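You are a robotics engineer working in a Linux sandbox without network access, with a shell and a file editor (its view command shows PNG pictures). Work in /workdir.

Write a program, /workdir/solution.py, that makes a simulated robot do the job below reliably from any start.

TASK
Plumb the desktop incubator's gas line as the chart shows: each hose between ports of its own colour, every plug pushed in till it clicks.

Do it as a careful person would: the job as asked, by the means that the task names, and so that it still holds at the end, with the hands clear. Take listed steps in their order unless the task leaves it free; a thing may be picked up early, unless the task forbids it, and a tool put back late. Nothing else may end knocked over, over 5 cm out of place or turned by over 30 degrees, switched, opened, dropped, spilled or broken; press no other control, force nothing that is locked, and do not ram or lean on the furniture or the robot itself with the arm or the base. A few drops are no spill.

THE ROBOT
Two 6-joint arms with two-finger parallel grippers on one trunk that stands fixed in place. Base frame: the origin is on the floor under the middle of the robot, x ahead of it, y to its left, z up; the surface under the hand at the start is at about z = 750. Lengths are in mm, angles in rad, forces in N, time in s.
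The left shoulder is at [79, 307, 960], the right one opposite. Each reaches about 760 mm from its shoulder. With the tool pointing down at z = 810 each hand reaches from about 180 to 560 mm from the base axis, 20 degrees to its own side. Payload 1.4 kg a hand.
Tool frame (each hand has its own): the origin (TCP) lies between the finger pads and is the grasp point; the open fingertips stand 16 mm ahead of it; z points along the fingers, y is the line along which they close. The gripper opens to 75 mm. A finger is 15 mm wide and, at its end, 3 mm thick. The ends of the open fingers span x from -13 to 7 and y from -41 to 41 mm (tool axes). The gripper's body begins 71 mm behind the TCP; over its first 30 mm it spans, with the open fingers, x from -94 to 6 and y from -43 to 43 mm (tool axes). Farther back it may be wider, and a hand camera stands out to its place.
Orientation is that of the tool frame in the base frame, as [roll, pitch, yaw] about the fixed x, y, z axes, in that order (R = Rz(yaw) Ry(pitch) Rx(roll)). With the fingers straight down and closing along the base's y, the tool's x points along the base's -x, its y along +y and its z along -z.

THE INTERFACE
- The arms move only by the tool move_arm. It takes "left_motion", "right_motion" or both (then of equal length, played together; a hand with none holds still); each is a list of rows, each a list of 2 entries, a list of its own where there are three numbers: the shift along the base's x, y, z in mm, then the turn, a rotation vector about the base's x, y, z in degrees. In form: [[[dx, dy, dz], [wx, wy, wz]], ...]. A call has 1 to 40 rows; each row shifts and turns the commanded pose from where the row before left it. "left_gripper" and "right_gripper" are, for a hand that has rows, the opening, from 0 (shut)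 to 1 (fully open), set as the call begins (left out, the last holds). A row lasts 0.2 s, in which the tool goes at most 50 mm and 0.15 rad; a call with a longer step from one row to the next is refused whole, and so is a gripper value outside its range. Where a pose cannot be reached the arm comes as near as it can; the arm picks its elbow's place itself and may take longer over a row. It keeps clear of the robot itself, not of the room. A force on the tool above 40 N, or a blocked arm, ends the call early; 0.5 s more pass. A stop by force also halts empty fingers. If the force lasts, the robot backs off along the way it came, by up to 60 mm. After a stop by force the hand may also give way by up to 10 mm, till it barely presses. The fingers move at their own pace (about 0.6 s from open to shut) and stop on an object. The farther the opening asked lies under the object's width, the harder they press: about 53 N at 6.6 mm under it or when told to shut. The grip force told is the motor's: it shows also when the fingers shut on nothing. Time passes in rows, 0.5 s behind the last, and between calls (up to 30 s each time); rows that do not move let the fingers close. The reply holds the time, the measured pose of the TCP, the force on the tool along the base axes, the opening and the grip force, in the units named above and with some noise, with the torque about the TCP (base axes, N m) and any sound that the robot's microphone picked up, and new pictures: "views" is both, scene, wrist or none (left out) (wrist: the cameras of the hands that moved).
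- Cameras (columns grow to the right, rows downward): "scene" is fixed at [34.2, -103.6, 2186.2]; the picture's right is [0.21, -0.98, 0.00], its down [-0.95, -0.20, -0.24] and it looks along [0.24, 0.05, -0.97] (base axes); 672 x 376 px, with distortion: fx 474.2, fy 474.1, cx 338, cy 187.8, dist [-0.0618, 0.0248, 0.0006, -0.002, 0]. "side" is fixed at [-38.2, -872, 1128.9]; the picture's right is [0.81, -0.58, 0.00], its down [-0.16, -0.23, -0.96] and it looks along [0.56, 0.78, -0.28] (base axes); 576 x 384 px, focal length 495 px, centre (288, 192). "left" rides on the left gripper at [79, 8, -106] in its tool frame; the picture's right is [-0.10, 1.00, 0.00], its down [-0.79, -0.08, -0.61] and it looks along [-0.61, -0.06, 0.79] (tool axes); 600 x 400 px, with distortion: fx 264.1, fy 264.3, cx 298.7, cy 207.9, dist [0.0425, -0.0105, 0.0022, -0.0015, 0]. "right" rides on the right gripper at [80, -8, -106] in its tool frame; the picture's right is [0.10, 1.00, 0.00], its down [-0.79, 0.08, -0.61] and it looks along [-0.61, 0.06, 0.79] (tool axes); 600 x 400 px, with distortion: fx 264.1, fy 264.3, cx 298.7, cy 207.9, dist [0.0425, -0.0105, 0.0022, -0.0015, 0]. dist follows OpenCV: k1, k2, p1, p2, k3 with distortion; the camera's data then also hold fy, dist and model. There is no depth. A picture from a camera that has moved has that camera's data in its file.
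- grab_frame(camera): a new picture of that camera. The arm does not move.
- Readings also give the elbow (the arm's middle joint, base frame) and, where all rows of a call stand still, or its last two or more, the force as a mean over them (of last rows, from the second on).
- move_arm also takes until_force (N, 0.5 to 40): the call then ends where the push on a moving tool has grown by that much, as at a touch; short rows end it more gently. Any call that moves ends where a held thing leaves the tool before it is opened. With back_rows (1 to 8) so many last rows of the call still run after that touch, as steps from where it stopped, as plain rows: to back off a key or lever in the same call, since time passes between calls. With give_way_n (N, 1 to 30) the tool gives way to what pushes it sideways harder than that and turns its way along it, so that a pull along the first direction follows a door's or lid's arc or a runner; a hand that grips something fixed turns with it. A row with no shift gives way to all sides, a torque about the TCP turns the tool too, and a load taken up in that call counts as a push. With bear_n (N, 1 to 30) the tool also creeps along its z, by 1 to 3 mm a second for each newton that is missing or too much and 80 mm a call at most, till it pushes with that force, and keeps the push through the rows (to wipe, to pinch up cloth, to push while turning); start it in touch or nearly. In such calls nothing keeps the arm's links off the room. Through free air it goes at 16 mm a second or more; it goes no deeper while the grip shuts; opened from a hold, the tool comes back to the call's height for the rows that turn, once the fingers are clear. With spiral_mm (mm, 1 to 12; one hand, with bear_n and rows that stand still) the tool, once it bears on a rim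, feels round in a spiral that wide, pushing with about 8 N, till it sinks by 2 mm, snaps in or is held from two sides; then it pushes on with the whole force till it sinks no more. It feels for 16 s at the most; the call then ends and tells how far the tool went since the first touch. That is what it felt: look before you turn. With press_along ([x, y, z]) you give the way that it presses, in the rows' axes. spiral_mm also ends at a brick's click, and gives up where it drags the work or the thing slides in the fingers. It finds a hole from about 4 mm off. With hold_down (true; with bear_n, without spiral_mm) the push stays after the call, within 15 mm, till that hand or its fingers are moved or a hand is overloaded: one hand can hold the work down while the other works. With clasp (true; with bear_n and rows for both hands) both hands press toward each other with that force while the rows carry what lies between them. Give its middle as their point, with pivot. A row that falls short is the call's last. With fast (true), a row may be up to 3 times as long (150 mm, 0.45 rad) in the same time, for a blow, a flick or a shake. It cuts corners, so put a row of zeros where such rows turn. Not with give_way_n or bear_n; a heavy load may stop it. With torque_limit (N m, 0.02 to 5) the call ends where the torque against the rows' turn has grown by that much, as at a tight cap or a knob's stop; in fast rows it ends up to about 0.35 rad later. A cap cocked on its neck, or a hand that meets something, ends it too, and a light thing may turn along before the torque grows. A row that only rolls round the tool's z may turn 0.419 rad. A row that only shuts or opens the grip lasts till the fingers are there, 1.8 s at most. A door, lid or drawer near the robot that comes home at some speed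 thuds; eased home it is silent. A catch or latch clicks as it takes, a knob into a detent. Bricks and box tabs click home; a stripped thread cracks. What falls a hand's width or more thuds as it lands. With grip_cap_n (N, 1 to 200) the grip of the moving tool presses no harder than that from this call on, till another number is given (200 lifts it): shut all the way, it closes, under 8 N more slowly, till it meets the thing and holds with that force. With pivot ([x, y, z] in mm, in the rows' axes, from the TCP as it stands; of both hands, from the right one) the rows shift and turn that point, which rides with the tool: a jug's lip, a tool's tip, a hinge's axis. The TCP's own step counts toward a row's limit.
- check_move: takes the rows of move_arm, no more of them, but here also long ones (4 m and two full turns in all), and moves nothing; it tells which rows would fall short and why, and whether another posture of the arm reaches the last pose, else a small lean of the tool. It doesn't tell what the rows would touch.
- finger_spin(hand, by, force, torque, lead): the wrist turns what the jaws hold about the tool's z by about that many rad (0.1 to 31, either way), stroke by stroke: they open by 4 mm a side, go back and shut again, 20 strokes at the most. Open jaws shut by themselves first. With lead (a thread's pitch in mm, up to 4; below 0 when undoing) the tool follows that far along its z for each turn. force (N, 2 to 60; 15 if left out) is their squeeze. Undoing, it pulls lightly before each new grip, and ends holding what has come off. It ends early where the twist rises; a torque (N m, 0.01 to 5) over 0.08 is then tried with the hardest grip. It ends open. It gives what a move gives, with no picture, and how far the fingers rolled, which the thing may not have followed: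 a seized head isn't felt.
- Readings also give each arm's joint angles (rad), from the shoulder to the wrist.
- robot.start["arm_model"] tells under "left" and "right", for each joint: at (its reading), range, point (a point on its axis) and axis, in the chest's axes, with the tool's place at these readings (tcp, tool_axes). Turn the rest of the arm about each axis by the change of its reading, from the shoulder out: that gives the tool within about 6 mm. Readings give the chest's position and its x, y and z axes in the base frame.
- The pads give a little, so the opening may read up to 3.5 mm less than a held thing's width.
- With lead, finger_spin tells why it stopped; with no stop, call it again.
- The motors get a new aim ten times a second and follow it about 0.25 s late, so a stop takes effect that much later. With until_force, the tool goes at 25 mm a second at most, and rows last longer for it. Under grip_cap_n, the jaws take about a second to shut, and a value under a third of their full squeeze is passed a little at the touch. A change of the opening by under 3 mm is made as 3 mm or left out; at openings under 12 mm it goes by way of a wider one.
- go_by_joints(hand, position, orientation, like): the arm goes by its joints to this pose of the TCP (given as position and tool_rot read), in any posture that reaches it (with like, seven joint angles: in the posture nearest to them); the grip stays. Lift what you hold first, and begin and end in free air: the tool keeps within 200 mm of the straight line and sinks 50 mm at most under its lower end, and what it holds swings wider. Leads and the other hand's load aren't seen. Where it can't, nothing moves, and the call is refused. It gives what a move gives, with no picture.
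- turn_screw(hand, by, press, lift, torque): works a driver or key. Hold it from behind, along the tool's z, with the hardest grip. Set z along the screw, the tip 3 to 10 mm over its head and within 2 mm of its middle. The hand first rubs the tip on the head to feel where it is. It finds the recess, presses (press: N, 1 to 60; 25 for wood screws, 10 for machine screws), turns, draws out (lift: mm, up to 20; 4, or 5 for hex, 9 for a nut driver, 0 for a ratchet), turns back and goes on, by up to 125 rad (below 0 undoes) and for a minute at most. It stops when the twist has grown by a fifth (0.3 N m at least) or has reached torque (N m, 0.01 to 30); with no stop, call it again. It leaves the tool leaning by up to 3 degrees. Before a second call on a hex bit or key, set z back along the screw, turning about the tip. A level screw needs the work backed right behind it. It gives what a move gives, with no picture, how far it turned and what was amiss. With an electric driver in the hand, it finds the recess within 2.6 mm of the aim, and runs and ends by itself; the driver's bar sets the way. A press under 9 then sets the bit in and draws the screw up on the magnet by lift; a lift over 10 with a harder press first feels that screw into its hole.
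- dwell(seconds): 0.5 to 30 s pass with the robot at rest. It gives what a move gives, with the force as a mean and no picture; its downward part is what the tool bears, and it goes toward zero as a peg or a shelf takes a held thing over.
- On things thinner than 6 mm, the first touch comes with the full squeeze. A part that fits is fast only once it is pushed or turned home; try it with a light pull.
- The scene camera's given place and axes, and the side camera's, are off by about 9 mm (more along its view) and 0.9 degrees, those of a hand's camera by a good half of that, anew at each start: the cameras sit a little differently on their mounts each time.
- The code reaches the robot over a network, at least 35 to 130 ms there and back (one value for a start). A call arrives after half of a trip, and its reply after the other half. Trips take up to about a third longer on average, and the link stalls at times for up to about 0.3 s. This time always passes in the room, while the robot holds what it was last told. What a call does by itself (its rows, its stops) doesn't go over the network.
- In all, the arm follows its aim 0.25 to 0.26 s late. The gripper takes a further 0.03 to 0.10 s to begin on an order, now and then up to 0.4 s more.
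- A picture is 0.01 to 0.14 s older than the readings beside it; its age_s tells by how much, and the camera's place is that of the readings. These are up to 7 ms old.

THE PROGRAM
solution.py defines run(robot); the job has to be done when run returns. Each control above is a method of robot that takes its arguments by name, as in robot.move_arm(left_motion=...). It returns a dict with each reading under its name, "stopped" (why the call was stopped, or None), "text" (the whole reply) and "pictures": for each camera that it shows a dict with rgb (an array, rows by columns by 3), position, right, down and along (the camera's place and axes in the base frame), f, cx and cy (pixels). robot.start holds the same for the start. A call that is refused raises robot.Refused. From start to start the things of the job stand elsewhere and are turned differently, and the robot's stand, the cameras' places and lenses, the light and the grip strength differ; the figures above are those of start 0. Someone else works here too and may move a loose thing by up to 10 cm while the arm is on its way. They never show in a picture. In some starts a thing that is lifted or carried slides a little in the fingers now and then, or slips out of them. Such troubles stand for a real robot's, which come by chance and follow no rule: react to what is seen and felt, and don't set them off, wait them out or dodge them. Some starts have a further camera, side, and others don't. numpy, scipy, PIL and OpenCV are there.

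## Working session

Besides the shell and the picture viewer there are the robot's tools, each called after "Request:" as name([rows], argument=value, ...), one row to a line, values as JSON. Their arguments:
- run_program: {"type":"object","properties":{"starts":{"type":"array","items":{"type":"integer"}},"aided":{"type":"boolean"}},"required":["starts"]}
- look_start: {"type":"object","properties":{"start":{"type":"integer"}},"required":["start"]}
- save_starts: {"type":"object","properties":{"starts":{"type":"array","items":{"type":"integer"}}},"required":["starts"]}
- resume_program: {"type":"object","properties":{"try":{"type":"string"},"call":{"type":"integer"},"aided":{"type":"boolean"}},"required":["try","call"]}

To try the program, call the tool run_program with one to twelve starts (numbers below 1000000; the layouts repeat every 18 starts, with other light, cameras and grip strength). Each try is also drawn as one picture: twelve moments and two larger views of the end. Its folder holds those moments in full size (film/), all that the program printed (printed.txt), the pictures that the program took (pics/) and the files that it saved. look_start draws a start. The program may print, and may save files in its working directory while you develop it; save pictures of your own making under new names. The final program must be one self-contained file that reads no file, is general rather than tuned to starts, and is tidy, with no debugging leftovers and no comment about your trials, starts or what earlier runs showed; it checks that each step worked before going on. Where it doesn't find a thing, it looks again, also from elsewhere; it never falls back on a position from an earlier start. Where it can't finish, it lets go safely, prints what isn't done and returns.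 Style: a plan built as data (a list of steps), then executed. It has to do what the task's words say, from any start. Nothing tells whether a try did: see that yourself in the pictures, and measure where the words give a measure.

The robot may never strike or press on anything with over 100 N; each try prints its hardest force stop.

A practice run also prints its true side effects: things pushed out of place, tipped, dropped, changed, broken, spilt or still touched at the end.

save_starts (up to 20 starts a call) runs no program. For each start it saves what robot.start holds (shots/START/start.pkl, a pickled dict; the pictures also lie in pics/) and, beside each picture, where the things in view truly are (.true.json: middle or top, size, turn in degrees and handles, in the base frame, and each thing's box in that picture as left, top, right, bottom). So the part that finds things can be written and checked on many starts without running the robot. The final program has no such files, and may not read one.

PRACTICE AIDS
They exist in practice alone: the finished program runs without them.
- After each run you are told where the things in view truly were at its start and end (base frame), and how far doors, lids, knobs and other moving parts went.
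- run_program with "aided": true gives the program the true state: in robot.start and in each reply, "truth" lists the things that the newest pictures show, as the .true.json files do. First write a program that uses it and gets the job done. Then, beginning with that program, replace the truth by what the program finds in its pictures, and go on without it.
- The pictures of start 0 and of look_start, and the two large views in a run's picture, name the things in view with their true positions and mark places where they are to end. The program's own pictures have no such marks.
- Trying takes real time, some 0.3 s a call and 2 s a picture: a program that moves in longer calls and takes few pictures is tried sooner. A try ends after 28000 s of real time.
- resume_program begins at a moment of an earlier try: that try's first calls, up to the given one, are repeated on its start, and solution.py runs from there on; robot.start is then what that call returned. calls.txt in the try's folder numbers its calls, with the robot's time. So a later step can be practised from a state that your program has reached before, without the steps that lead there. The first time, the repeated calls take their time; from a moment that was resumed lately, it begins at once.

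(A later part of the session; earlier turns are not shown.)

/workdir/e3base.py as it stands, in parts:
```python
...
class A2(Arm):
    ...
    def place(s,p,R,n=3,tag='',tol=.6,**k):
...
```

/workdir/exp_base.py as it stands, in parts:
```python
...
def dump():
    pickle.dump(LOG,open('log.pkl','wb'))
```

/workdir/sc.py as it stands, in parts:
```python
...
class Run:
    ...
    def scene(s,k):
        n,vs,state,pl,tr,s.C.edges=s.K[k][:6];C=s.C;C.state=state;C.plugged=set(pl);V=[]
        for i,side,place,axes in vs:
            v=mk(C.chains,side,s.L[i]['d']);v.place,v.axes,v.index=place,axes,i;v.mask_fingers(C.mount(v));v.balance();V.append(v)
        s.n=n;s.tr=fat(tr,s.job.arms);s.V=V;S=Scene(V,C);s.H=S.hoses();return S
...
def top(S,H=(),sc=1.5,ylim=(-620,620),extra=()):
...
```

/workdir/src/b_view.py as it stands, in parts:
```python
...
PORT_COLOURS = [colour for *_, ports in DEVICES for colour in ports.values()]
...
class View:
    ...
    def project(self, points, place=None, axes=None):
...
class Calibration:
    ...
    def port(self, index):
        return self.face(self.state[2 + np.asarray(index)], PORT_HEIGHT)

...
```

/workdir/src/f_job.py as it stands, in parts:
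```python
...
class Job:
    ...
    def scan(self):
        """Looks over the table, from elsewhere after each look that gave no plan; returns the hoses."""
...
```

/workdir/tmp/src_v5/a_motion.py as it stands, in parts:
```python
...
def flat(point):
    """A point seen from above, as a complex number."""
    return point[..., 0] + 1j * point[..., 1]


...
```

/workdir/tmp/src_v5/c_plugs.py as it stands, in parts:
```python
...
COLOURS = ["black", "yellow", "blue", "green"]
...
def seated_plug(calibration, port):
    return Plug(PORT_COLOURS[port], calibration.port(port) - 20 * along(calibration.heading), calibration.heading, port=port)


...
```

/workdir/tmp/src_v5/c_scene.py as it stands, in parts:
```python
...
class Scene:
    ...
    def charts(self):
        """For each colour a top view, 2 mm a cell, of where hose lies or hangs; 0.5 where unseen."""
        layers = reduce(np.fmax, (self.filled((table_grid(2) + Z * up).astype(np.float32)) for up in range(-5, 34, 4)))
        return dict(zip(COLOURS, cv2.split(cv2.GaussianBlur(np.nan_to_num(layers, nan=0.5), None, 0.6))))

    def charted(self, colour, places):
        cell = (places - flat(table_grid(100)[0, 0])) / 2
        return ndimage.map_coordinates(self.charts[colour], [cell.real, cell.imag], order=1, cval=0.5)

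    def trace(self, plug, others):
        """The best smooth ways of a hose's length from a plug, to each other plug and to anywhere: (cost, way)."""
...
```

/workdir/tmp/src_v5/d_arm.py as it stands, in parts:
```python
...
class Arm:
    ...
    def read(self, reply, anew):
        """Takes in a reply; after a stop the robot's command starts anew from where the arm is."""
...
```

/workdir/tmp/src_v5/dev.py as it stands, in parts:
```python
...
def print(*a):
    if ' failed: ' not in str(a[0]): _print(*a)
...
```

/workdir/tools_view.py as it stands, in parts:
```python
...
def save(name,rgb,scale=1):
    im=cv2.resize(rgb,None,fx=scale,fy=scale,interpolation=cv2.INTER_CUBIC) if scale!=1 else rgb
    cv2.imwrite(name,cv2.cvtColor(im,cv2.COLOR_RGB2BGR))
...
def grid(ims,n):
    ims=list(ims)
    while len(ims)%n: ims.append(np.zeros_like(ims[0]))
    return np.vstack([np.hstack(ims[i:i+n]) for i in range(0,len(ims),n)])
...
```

View /workdir/tmp/a.png

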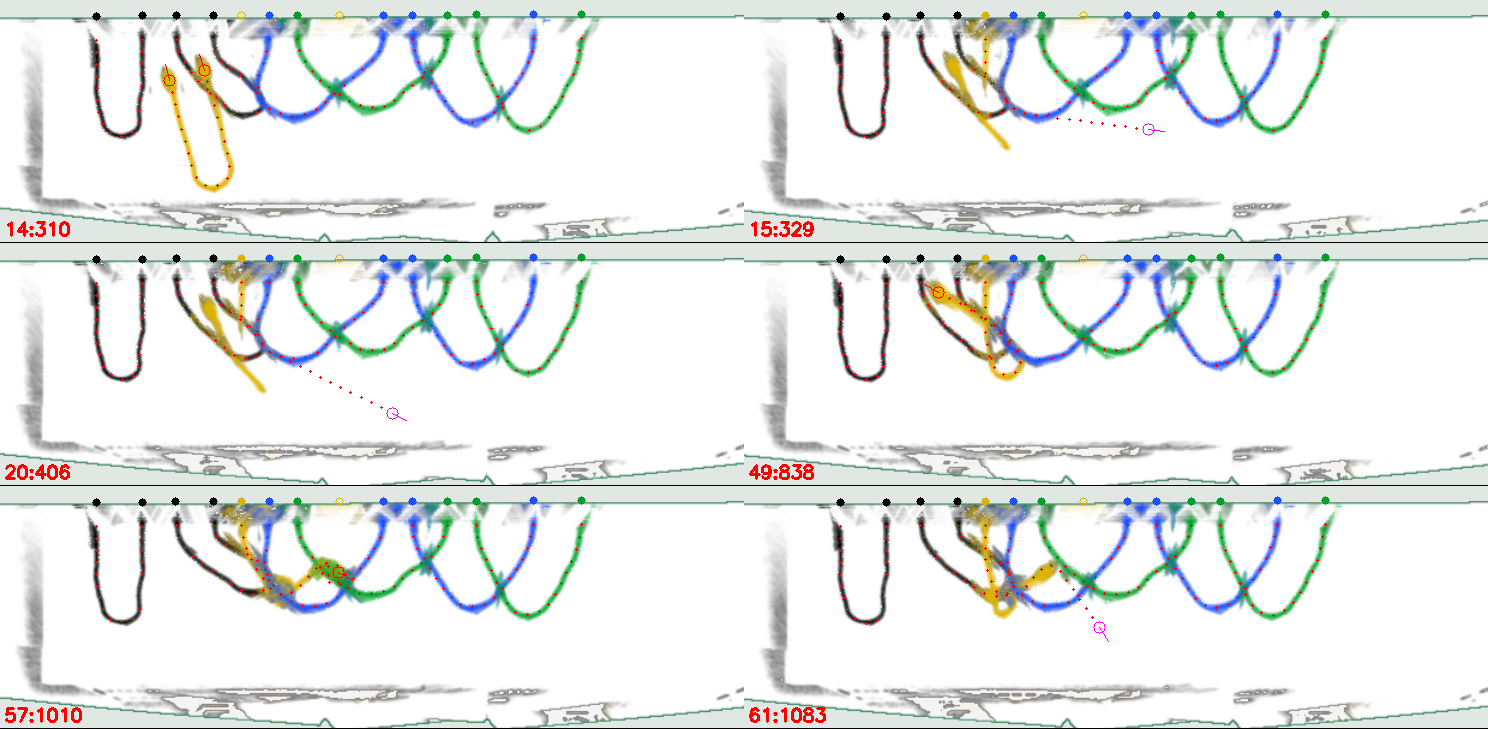

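```bash
cd /workdir && cat > t9.py <<'E'
exec(open('sc.py').read().split("if __name__")[0])
R=Run(sys.argv[1]);col=sys.argv[2];ims=[]
for k in map(int,sys.argv[3:]):
    S=R.scene(k)
    print(k,S.costs[col],[(p.place.round().tolist(),round(np.degrees(p.heading)),round(float(p.score),2),round(float(S.charted(col,flat(p.place[None]))[0]),2)) for p in S.plugs if p.colour==col])
    print('   ',[(v.index,p.place[:2].round().tolist(),round(np.degrees(p.heading)),round(float(p.score),2)) for v,p in S.sightings if p.colour==col])
    y=[h for h in R.H if h.plugs[0].colour==col and len(h.seats)<2][0];y=R.C.port(min(y.seats))[1]
    for v in sorted(R.V,key=lambda v:abs(v.place[1]-y))[:3]:
        c=v.project(np.array([430,y,790.])).astype(int);x0=np.clip(c[0]-110,0,380);y0=np.clip(c[1]-80,0,240)
        ims.append(cv2.resize(np.clip(v.rgb[y0:y0+160,x0:x0+220]*210,0,255).astype(np.uint8),None,fx=2,fy=2,interpolation=cv2.INTER_CUBIC))
save('tmp/a.png',grid(ims,3))
E
python3 t9.py 028_start225 yellow 15 61
```

```text
15 [78] [([463.0, 270.0, 758.0], 27, 0.97, 1.0), ([402.0, 247.0, 758.0], 24, 0.71, 0.54), ([375.0, 216.0, 758.0], 37, 0.69, 0.52), ([449.0, 264.0, 758.0], 24, 0.61, 0.99), ([338.0, 209.0, 758.0], -169, 0.6, 0.0), ([465.0, 213.0, 758.0], -4, 0.55, 0.57), ([549.0, 181.0, 758.0], 0, 0.54, 0.5), ([414.0, 278.0, 758.0], -32, 0.51, 0.0), ([440.0, 169.0, 758.0], 15, 0.5, 0.0), ([470.0, 231.0, 758.0], -172, 0.5, 0.17), ([384.0, 292.0, 758.0], 24, 0.48, 0.0), ([428.0, 259.0, 758.0], 173, 0.47, 0.45), ([424.0, 180.0, 758.0], -150, 0.47, 0.0), ([380.0, 152.0, 758.0], -135, 0.46, 0.39), ([507.0, 246.0, 758.0], -17, 0.44, 0.0), ([513.0, 258.0, 758.0], 11, 0.44, 0.0), ([494.0, 240.0, 758.0], 7, 0.43, 0.0)]
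    [(321, [463.0, 270.0], 27, 0.93), (321, [402.0, 247.0], 24, 0.71), (321, [372.0, 223.0], 41, 0.62), (321, [470.0, 231.0], -172, 0.5), (321, [549.0, 232.0], -2, 0.46), (321, [494.0, 240.0], 7, 0.43), (322, [463.0, 270.0], 27, 0.97), (322, [375.0, 216.0], 37, 0.69), (322, [465.0, 213.0], -4, 0.55), (323, [449.0, 264.0], 24, 0.61), (323, [549.0, 201.0], 4, 0.51), (323, [382.0, 224.0], 39, 0.47), (323, [424.0, 180.0], -150, 0.47), (323, [380.0, 152.0], -135, 0.46), (323, [467.0, 203.0], 26, 0.44), (324, [462.0, 270.0], 26, 0.94), (324, [549.0, 181.0], 0, 0.54), (324, [440.0, 169.0], 15, 0.5), (324, [381.0, 224.0], 39, 0.5), (328, [463.0, 271.0], 26, 0.6), (328, [338.0, 209.0], -169, 0.6), (328, [414.0, 278.0], -32, 0.51), (328, [384.0, 292.0], 24, 0.48), (328, [428.0, 259.0], 173, 0.47), (328, [507.0, 246.0], -17, 0.44), (328, [513.0, 258.0], 11, 0.44)]
61 [58] [([432.0, 115.0, 758.0], -58, 0.98, 1.0), ([397.0, 201.0, 758.0], 164, 0.64, 1.0), ([421.0, 161.0, 758.0], -56, 0.59, 0.58), ([400.0, 219.0, 758.0], -179, 0.53, 0.55), ([547.0, 184.0, 758.0], -13, 0.51, 0.5), ([468.0, 219.0, 758.0], 18, 0.51, 0.81), ([366.0, 187.0, 758.0], -154, 0.5, 0.58), ([470.0, 237.0, 758.0], 178, 0.5, 0.12), ([460.0, 192.0, 758.0], -7, 0.49, 0.37), ([433.0, 177.0, 758.0], 60, 0.49, 0.3), ([421.0, 203.0, 758.0], -151, 0.47, 0.67), ([479.0, 227.0, 758.0], 177, 0.45, 0.38), ([520.0, 249.0, 758.0], 31, 0.45, 0.03), ([387.0, 178.0, 758.0], 123, 0.41, 0.48), ([504.0, 244.0, 758.0], -172, 0.41, 0.0)]
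    [(1075, [432.0, 114.0], -59, 0.94), (1075, [397.0, 209.0], -176, 0.54), (1075, [433.0, 177.0], 60, 0.49), (1075, [421.0, 203.0], -151, 0.47), (1075, [479.0, 227.0], 177, 0.45), (1075, [545.0, 231.0], -158, 0.43), (1076, [432.0, 115.0], -58, 0.98), (1076, [395.0, 206.0], 120, 0.58), (1076, [468.0, 219.0], 18, 0.51), (1077, [432.0, 116.0], -59, 0.91), (1077, [421.0, 161.0], -56, 0.59), (1077, [547.0, 204.0], 165, 0.53), (1077, [366.0, 187.0], -154, 0.5), (1077, [399.0, 198.0], 62, 0.5), (1077, [468.0, 212.0], 18, 0.48), (1078, [397.0, 201.0], 164, 0.64), (1078, [431.0, 116.0], -58, 0.63), (1078, [547.0, 184.0], -13, 0.51), (1078, [460.0, 192.0], -7, 0.49), (1078, [387.0, 178.0], 123, 0.41), (1078, [362.0, 190.0], 123, 0.4), (1081, [431.0, 116.0], -59, 0.92), (1082, [432.0, 115.0], -60, 0.97), (1082, [400.0, 219.0], -179, 0.53), (1082, [470.0, 237.0], 178, 0.5), (1082, [423.0, 178.0], 73, 0.46), (1082, [416.0, 215.0], -30, 0.45), (1082, [520.0, 249.0], 31, 0.45), (1082, [504.0, 244.0], -172, 0.41)]
```

View /workdir/tmp/a.png

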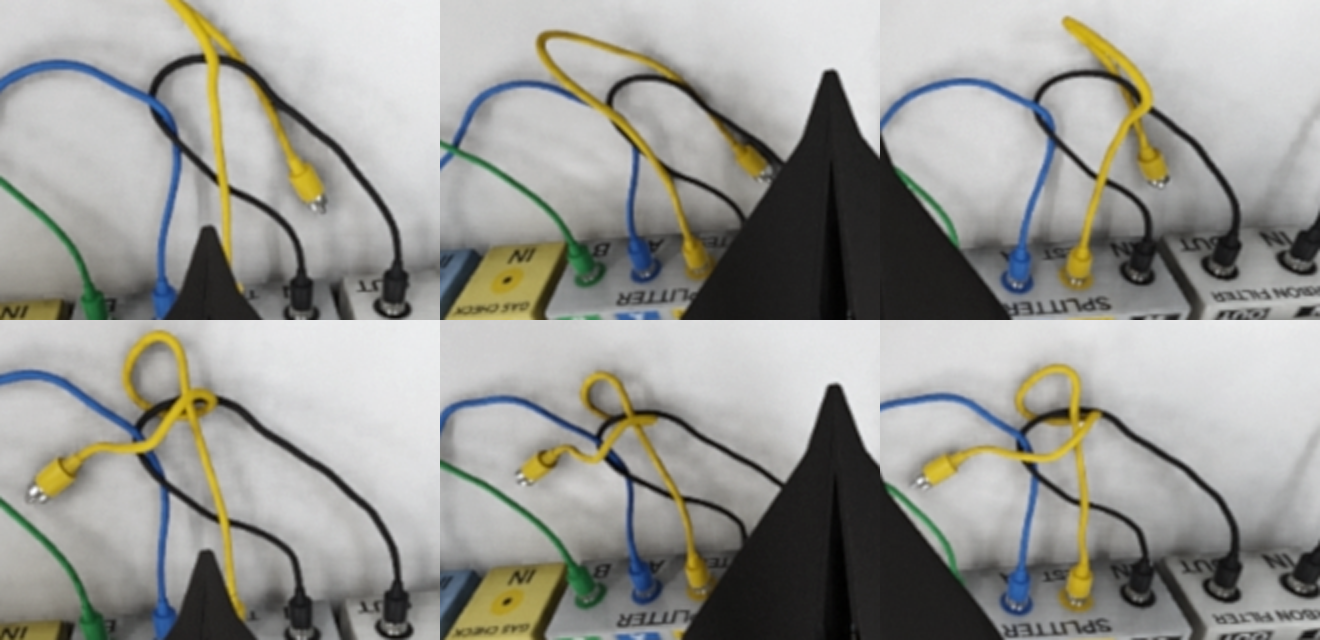

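```bash
cd /workdir && for r in 232 231 216; do echo == $r; python3 nn.py 028_start$r -s | cut -c1-200 | grep 'X(\|STOP\|pop\|LAY\|LOST'; done; for r in 220 224 235 239 218; do echo == $r; python3 nn.py 028_start$r -s | cut -c1-200 | grep 'X(\|STOP'; done
```

```text
== 232
[253] green R [467 -139] 11 link 5 g0 X(hold) SHORT row 1 (row 1: the arm cant take that pose from this posture; sho
[269] green R [469 -139] 16 link 3 g2 LAY [423 -197] 19 STOPX(held back)
[288] green R [468 -139] 24 link 6 g2 LAY [430 -215] 29 STOPX(held back)
[307] green R [470 -138] 30 link 4 g1 LAY [418 -196] 10 STOPX(held back)
[326] green R [471 -139] 27 link 7 g2 LAY [430 -202] 49 STOPX(held back) STOP
[345] green R [478 -138] 23 link 3 g1 LAY [419 -208] 45 HEARD pop LOST hB IN
[399] black L [379 177] -17 link 3 lean 0 g3 LAY [445 308] 7
== 231
[137] green R [373 -256] -86 link 3 flip g3 LAY [419 -172] -63
[255] blue R [470 -451] 8 link 4 g3 LAY [417 -235] 13
[293] blue R [368 -414] -79 link 6 g3 LAY [462 -361 ] -36 h109
[330] yellow L [406 176] -69 link 4 g3 LAY [453 97] -68
[367] yellow L [501 180] -135 link 8 flip lean 0 g6 LAY [484 119] 41 X(held back)
[384] yellow L [516 184] -19 lean 37 gap 26 entry (-8+0j) pre0.53/dip10 part [-2 -1 -0] X("in way")
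[404] yellow L [506 187] -26 lean 37 gap 26 entry (-8+0j) pre0.25/dip10 X(the plug is no longer where it was)
[417] yellow L [506 187] -26 lean 37 gap 26 entry (-8+0j) pre0.24/dip10 X(the plug is no longer where it was)
[430] yellow L [506 186] -27 lean 37 entry (-8+0j) pre0.23/dip10 X(the plug is no longer where it was)
[443] yellow L [506 187] -24 link 7 flip entry (-8+0j) part [2 -0 0] g3 LAY [441 101] 53 X(held back)
[464] yellow L [461 232] 45 link 6 lean 0 g3 LAY [463 102] 25 X(held back)
[481] yellow L [445 224] 128 link 6 g3 LAY [465 103] 39 X(held back)
[498] yellow L [463 239] 29 link 7 lean 0 g3 LAY [473 108] 69 X(held back)
== 216
[181] yellow L [476 167] 34 link 3 entry (-8-14j) part [-2 1 -3] g6 LAY [447 8] 19 X(held back)
[202] yellow L [469 157] 34 link 7 g3 LAY [452 111] 33
[219] yellow L [408 159] 43 link 5 g3 LAY [452 14] 22 h105
[255] green R [365 -248] 11 link 4 lean 0 g3 LAY [441 5] 0
[331] green R [491 -197] 3 link 3 entry (-8+0j) part [-3 -0 -1 ] g3 LAY [439 -285] 20
[352] green R [488 -246] -27 lean 37 gap 38 skew 0.45 pre0.81/dip10 >hB OUT L47?1.22 P26 P31 P36 STOPL47 P26 P31 P36 L47 P26 P31 P36 L49 P26 P31 P36 L48 P26 P31 P36 X(the plug did not click)
[405] green R [488 -242] -21 link 3 g2 LAY [451 -300] 30
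[422] green R [494 -373] -47 link 5 g3 LAY [440 -276 ] 24
== 220
[177] green L [477 23] 21 entry (-8+0j) part [-1 0 0] X("in way")
[332] black L [459 385] 2 STOP >fOUT +100 L28 P26 P31*
== 224
[31] black L [476 339] -6 pre0.85 STOP >fIN P26 P31*
== 235
[103] blue L [420 38] -19 STOP >sA +100 P26 P31*
[262] green R [482 -321] -19 entry (-8-14j) pre0.56 part [-1 -4 -0] X("in way")
== 239
[149] green R [439 -135] -39 flip lean 0 pre0.8/dip20 X("in way")
[200] green L [522 -117] -28 link 4 entry (-8-14j) part [-1 -0 0] g0 X(hold)
[252] green R [489 -48 ] 23 entry (-8+0j) pre0.87/dip10 part [-1 0 0] >sB L23 X(a pose is out of reach)
== 218
[326] black L [468 161] -46 entry (-8+14j) pre0.77/dip20 part [-2 0 -1] >sIN L21?1.42 X(the plug has turned in the fingers)
```

```bash
cd /workdir && python3 nn.py 028_start232 -s | cut -c1-120 | head -21 | cat -n | sed -n '9,14p;19,21p'; python3 t9.py 028_start232 green 11 13 | grep -v '^  ' | cut -c1-500; cp tmp/a.png tmp/b.png; python3 sc.py 028_start232 10 11 13 17; python3 -c "
import cv2,numpy as np
a,b=cv2.imread('tmp/a.png'),cv2.imread('tmp/b.png')[:320];b=cv2.copyMakeBorder(b,0,0,0,a.shape[1]-b.shape[1],0);cv2.imwrite('tmp/a.png',np.vstack([a,b]))"
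```

```text
     9	[174] green R [438 -151] -57 >hB IN L34 P26 P31*
    10	[192] blue R [398 -337] -27 >hA OUT P26*
    11	[210] blue R [360 -294] -71 >iA P26 P31*
    12	[232] green R [389 -202] -54 >iB P26 P31*
    13	[253] green R [467 -139] 11 link 5 g0 X(hold) SHORT row 1 (row 1: the arm cant take that pose from this posture; sho
    14	[269] green R [469 -139] 16 link 3 g2 LAY [423 -197] 19 STOPX(held back)
    19	[362] green R [413 -208] 4/dip10 >hB OUT P26*
    20	[381] green R [418 -68] -52 gap 26 >hB IN L27 P26*
    21	[399] black L [379 177] -17 link 3 lean 0 g3 LAY [445 308] 7
11 [309, 27] [([356.0, -195.0, 758.0], -86, 0.88, 1.0), ([482.0, -401.0, 758.0], 150, 0.52, 0.07), ([488.0, -385.0, 758.0], 156, 0.5, 0.41), ([488.0, -359.0, 758.0], -161, 0.45, 0.28), ([500.0, -169.0, 758.0], -2, 0.39, 0.5)]
13 [234, 27] [([419.0, -67.0, 758.0], -52, 0.99, 1.0), ([490.0, -385.0, 758.0], 158, 0.52, 0.5), ([347.0, 124.0, 758.0], 176, 0.49, 0.47), ([488.0, -358.0, 758.0], -159, 0.46, 0.43), ([490.0, -177.0, 758.0], 2, 0.41, 0.02)]
```

View /workdir/tmp/a.png

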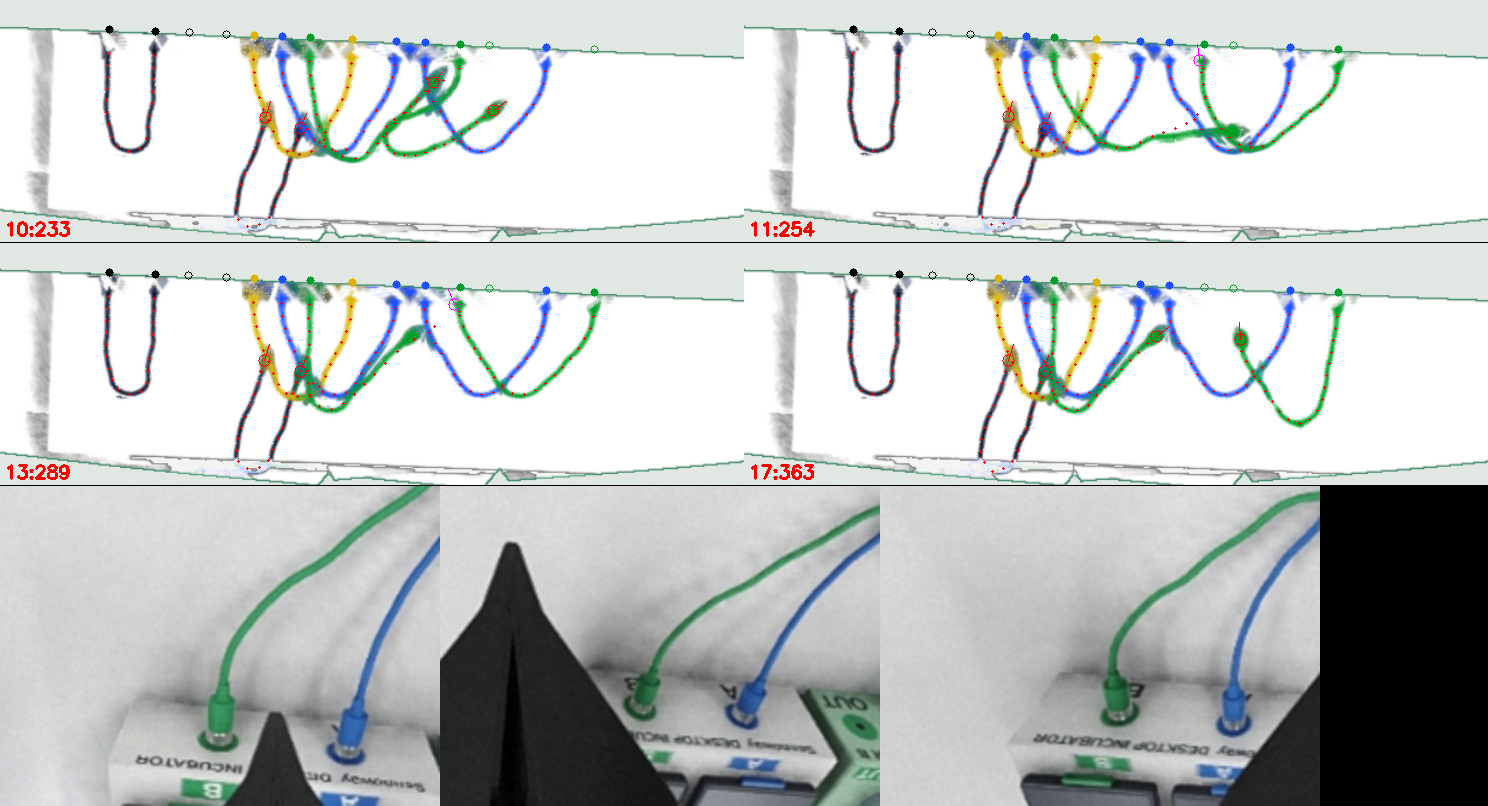

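```bash
cd /workdir && python3 nn.py 028_start232 -s | cut -c1-120 | sed -n '7,9p'; cat > t10.py <<'E'
exec(open('sc.py').read().split("if __name__")[0])
# t10.py RUN colour ymid scan... : zoomed top views and nearest raw pictures
R=Run(sys.argv[1]);col=sys.argv[2];y=float(sys.argv[3]);ims=[]
for k in map(int,sys.argv[4:]):
    S=R.scene(k)
    print(k,R.n,S.costs[col],[(p.place[:2].round().tolist(),round(np.degrees(p.heading)),round(float(p.score),2)) for p in S.plugs if p.colour==col and p.score>.55],[(h.ports,h.seats) for h in R.H if h.plugs[0].colour==col])
    ims.append(cv2.resize(top(S,R.H,sc=2.2,ylim=(y-220,y+220))[:360],(440,320)))
    for v in sorted(R.V,key=lambda v:abs(v.place[1]-y))[:2]:
        c=v.project(np.array([400,y,770.])).astype(int);x0=np.clip(c[0]-137,0,325);y0=np.clip(c[1]-100,0,200)
        ims.append(cv2.resize(np.clip(v.rgb[y0:y0+200,x0:x0+275]*210,0,255).astype(np.uint8),(440,320),interpolation=cv2.INTER_CUBIC)[::-1,::-1])
save('tmp/a.png',grid(ims,3))
E
python3 t10.py 028_start232 green -70 6 7
```

```text
[131] yellow L [402 270] 58 >sTEST L34 P26 P31*
[153] green L [400 -58 ] 13 >sB P26 P31*
[174] green R [438 -151] -57 >hB IN L34 P26 P31*
6 154 [12, 4] [([397.0, -100.0], 22, 1.0), ([401.0, -58.0], 13, 1.0), ([437.0, -171.0], -17, 1.0), ([441.0, -229.0], -13, 1.0), ([320.0, -135.0], 6, 0.63), ([278.0, -138.0], 177, 0.56)] [((6, 10), set()), ((11, 13), set())]
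7 175 [11, 4] [([439.0, -152.0], -57, 1.0), ([397.0, -190.0], -56, 0.99), ([438.0, -108.0], -43, 0.99), ([394.0, -72.0], -51, 0.76), ([358.0, -39.0], 137, 0.6), ([322.0, -8.0], 161, 0.55)] [((6, 10), {6}), ((11, 13), set())]
```

View /workdir/tmp/a.png

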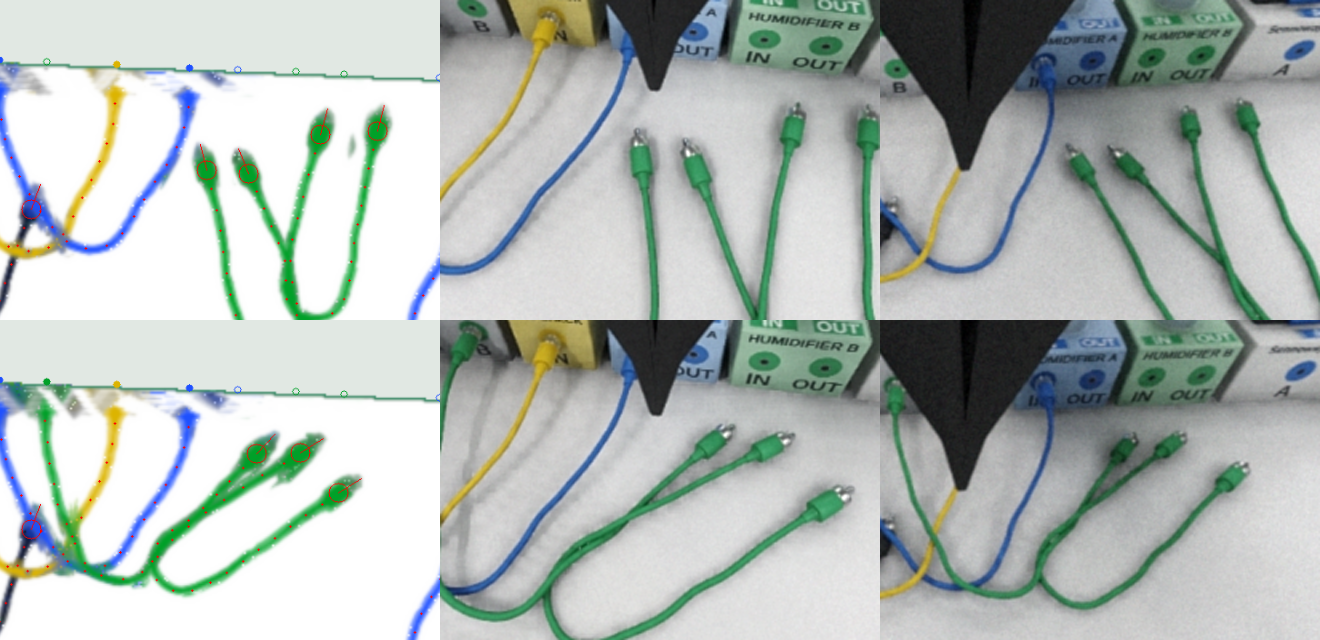

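```bash
cd /workdir && cat > t11.py <<'E'
exec(open('sc.py').read().split("if __name__")[0])
R=Run(sys.argv[1]);col=sys.argv[2]
for k in map(int,sys.argv[3:]):
    S=R.scene(k)
    P=[seated_plug(R.C,p) for p in sorted(R.C.plugged) if PORT_COLOURS[p]==col]+[p for p in S.plugs if p.colour==col and p.score>.85]
    nm=lambda p:f'P{p.port}' if p.port is not None else f'{p.place[1]:.0f}'
    print('scan',k,[(nm(h.plugs[0]),nm(h.plugs[1])) for h in R.H if h.plugs[0].colour==col])
    for p in P:
        O=[o for o in P if o is not p]
        print('  ',nm(p),' '.join(f'->{nm(o)}: {c:.1f} L{5*(len(w)-1)+((flat(o.tail)-w[-1])*np.exp(-1j*o.heading)).real:.0f}' for o,(c,w) in zip(O,S.trace(p,O)) if c<150))
E
python3 t11.py 028_start232 green 6 7 8 9 10 11 13; python3 t11.py 028_start232 blue 0 7 13
```

```text
scan 6 [('-58', '-171'), ('-100', '-229')]
   -100 ->-58: 3.4 L364 ->-171: 104.4 L329 ->-229: 4.1 L349
   -58 ->-100: 3.2 L367 ->-171: 12.3 L399 ->-229: 53.8 L427
   -171 ->-100: 64.8 L381 ->-58: 12.1 L396 ->-229: 4.6 L374
   -229 ->-100: 4.0 L349 ->-58: 38.3 L360 ->-171: 4.8 L372
scan 7 [('P6', '-152'), ('-108', '-190')]
   P6 ->-152: 10.6 L397 ->-190: 47.2 L425 ->-108: 2.2 L364
   -152 ->P6: 11.0 L397 ->-190: 4.5 L376
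   -190 ->P6: 39.9 L421 ->-152: 4.6 L371 ->-108: 3.6 L352
   -108 ->P6: 2.0 L365 ->-152: 101.9 L335 ->-190: 4.0 L354
scan 8 [('P6', 'P10'), ('-104', '-203')]
   P6 ->P10: 61.5 L415 ->-104: 2.4 L363
   P10 ->P6: 76.8 L435 ->-203: 4.4 L368
   -203 ->P10: 4.2 L366 ->-104: 19.5 L308
   -104 ->P6: 2.1 L366 ->-203: 19.2 L309
scan 9 [('P6', 'P10'), ('-104', '-203')]
   P6 ->P10: 60.0 L414
   P10 ->P6: 77.8 L435 ->-203: 5.0 L368
   -203 ->P10: 4.8 L372
scan 10 [('P6', 'P10'), ('-104', '-203')]
   P6 ->P10: 59.1 L414
   P10 ->P6: 74.7 L433 ->-203: 5.0 L371
   -203 ->P10: 4.9 L369
scan 11 [('P6', 'P10'), ('-140', 'P13')]
   P6 ->-195: 1.9 L363
   P10 ->P13: 2.5 L367
   P13 ->P10: 2.4 L368 ->-195: 63.2 L282
   -195 ->P6: 2.0 L362
scan 13 [('P6', 'P10'), ('-138', 'P13')]
   P6 ->-67: 2.7 L364
   P10 ->P13: 2.8 L369
   P13 ->P10: 2.6 L368
   -67 ->P6: 2.5 L364
scan 0 [('102', '53'), ('-338', '-392')]
   -392 ->-338: 3.3 L366
   -338 ->-392: 3.3 L365
   53 ->102: 4.7 L375
   102 ->53: 4.8 L377
scan 7 [('P5', 'P8'), ('-338', '-391')]
   P5 ->P8: 3.7 L373
   P8 ->P5: 3.8 L373
   -391 ->-338: 3.1 L366
   -338 ->-391: 3.1 L366
scan 13 [('P5', 'P8'), ('P9', 'P12')]
   P5 ->P8: 3.9 L373 ->P9: 65.0 L377
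   P8 ->P5: 3.6 L372
   P9 ->P12: 2.1 L360
   P12 ->P8: 47.1 L378 ->P9: 2.3 L360
```

```bash
cd /workdir && nproc; free -g | head -2; df -h . | tail -1; cp -r src tmp/src_v6; mkdir -p tmp/ch; cat > ch.py <<'E'
# cache charts, plugs and the hoses found, for every scan of runs
exec(open('sc.py').read().split("if __name__")[0])
import multiprocessing as mp, gzip, os
def work(name):
    R=Run(name);out=[]
    for k in range(len(R.K)):
        if name=='028_start225' and 18<k<47: continue
        S=R.scene(k)
        out.append(dict(k=k,charts={c:(S.charts[c]*250).round().astype(np.uint8) for c in COLOURS},plugs=[(p.colour,p.place,p.heading,p.score) for p in S.plugs],sight=[(v.index,p.colour,p.place,p.heading,p.score) for v,p in S.sightings],state=R.C.state,plugged=set(R.C.plugged),edges=R.C.edges,old=[(h.plugs[0].colour,h.nodes,h.ports,[p.score for p in h.plugs]) for h in R.H],costs=S.costs))
    pickle.dump(out,gzip.open(f'tmp/ch/{name}.gz','wb',compresslevel=1))
if __name__=='__main__':
    with mp.Pool(int(os.cpu_count())) as P: P.map(work,sys.argv[1:],1)
E
time OMP_NUM_THREADS=1 OPENBLAS_NUM_THREADS=1 python3 ch.py $(ls runs | grep '02[78]_'); du -sh tmp/ch
```

```text
2
               total        used        free      shared  buff/cache   available
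Mem:               3           0           3           0           0           3
/dev/vda        252G  5.2G   76G   7% /
Still running in the background as job /tmp/bash_jobs.1000/89b3b95e5c79 (pid 4609).
```

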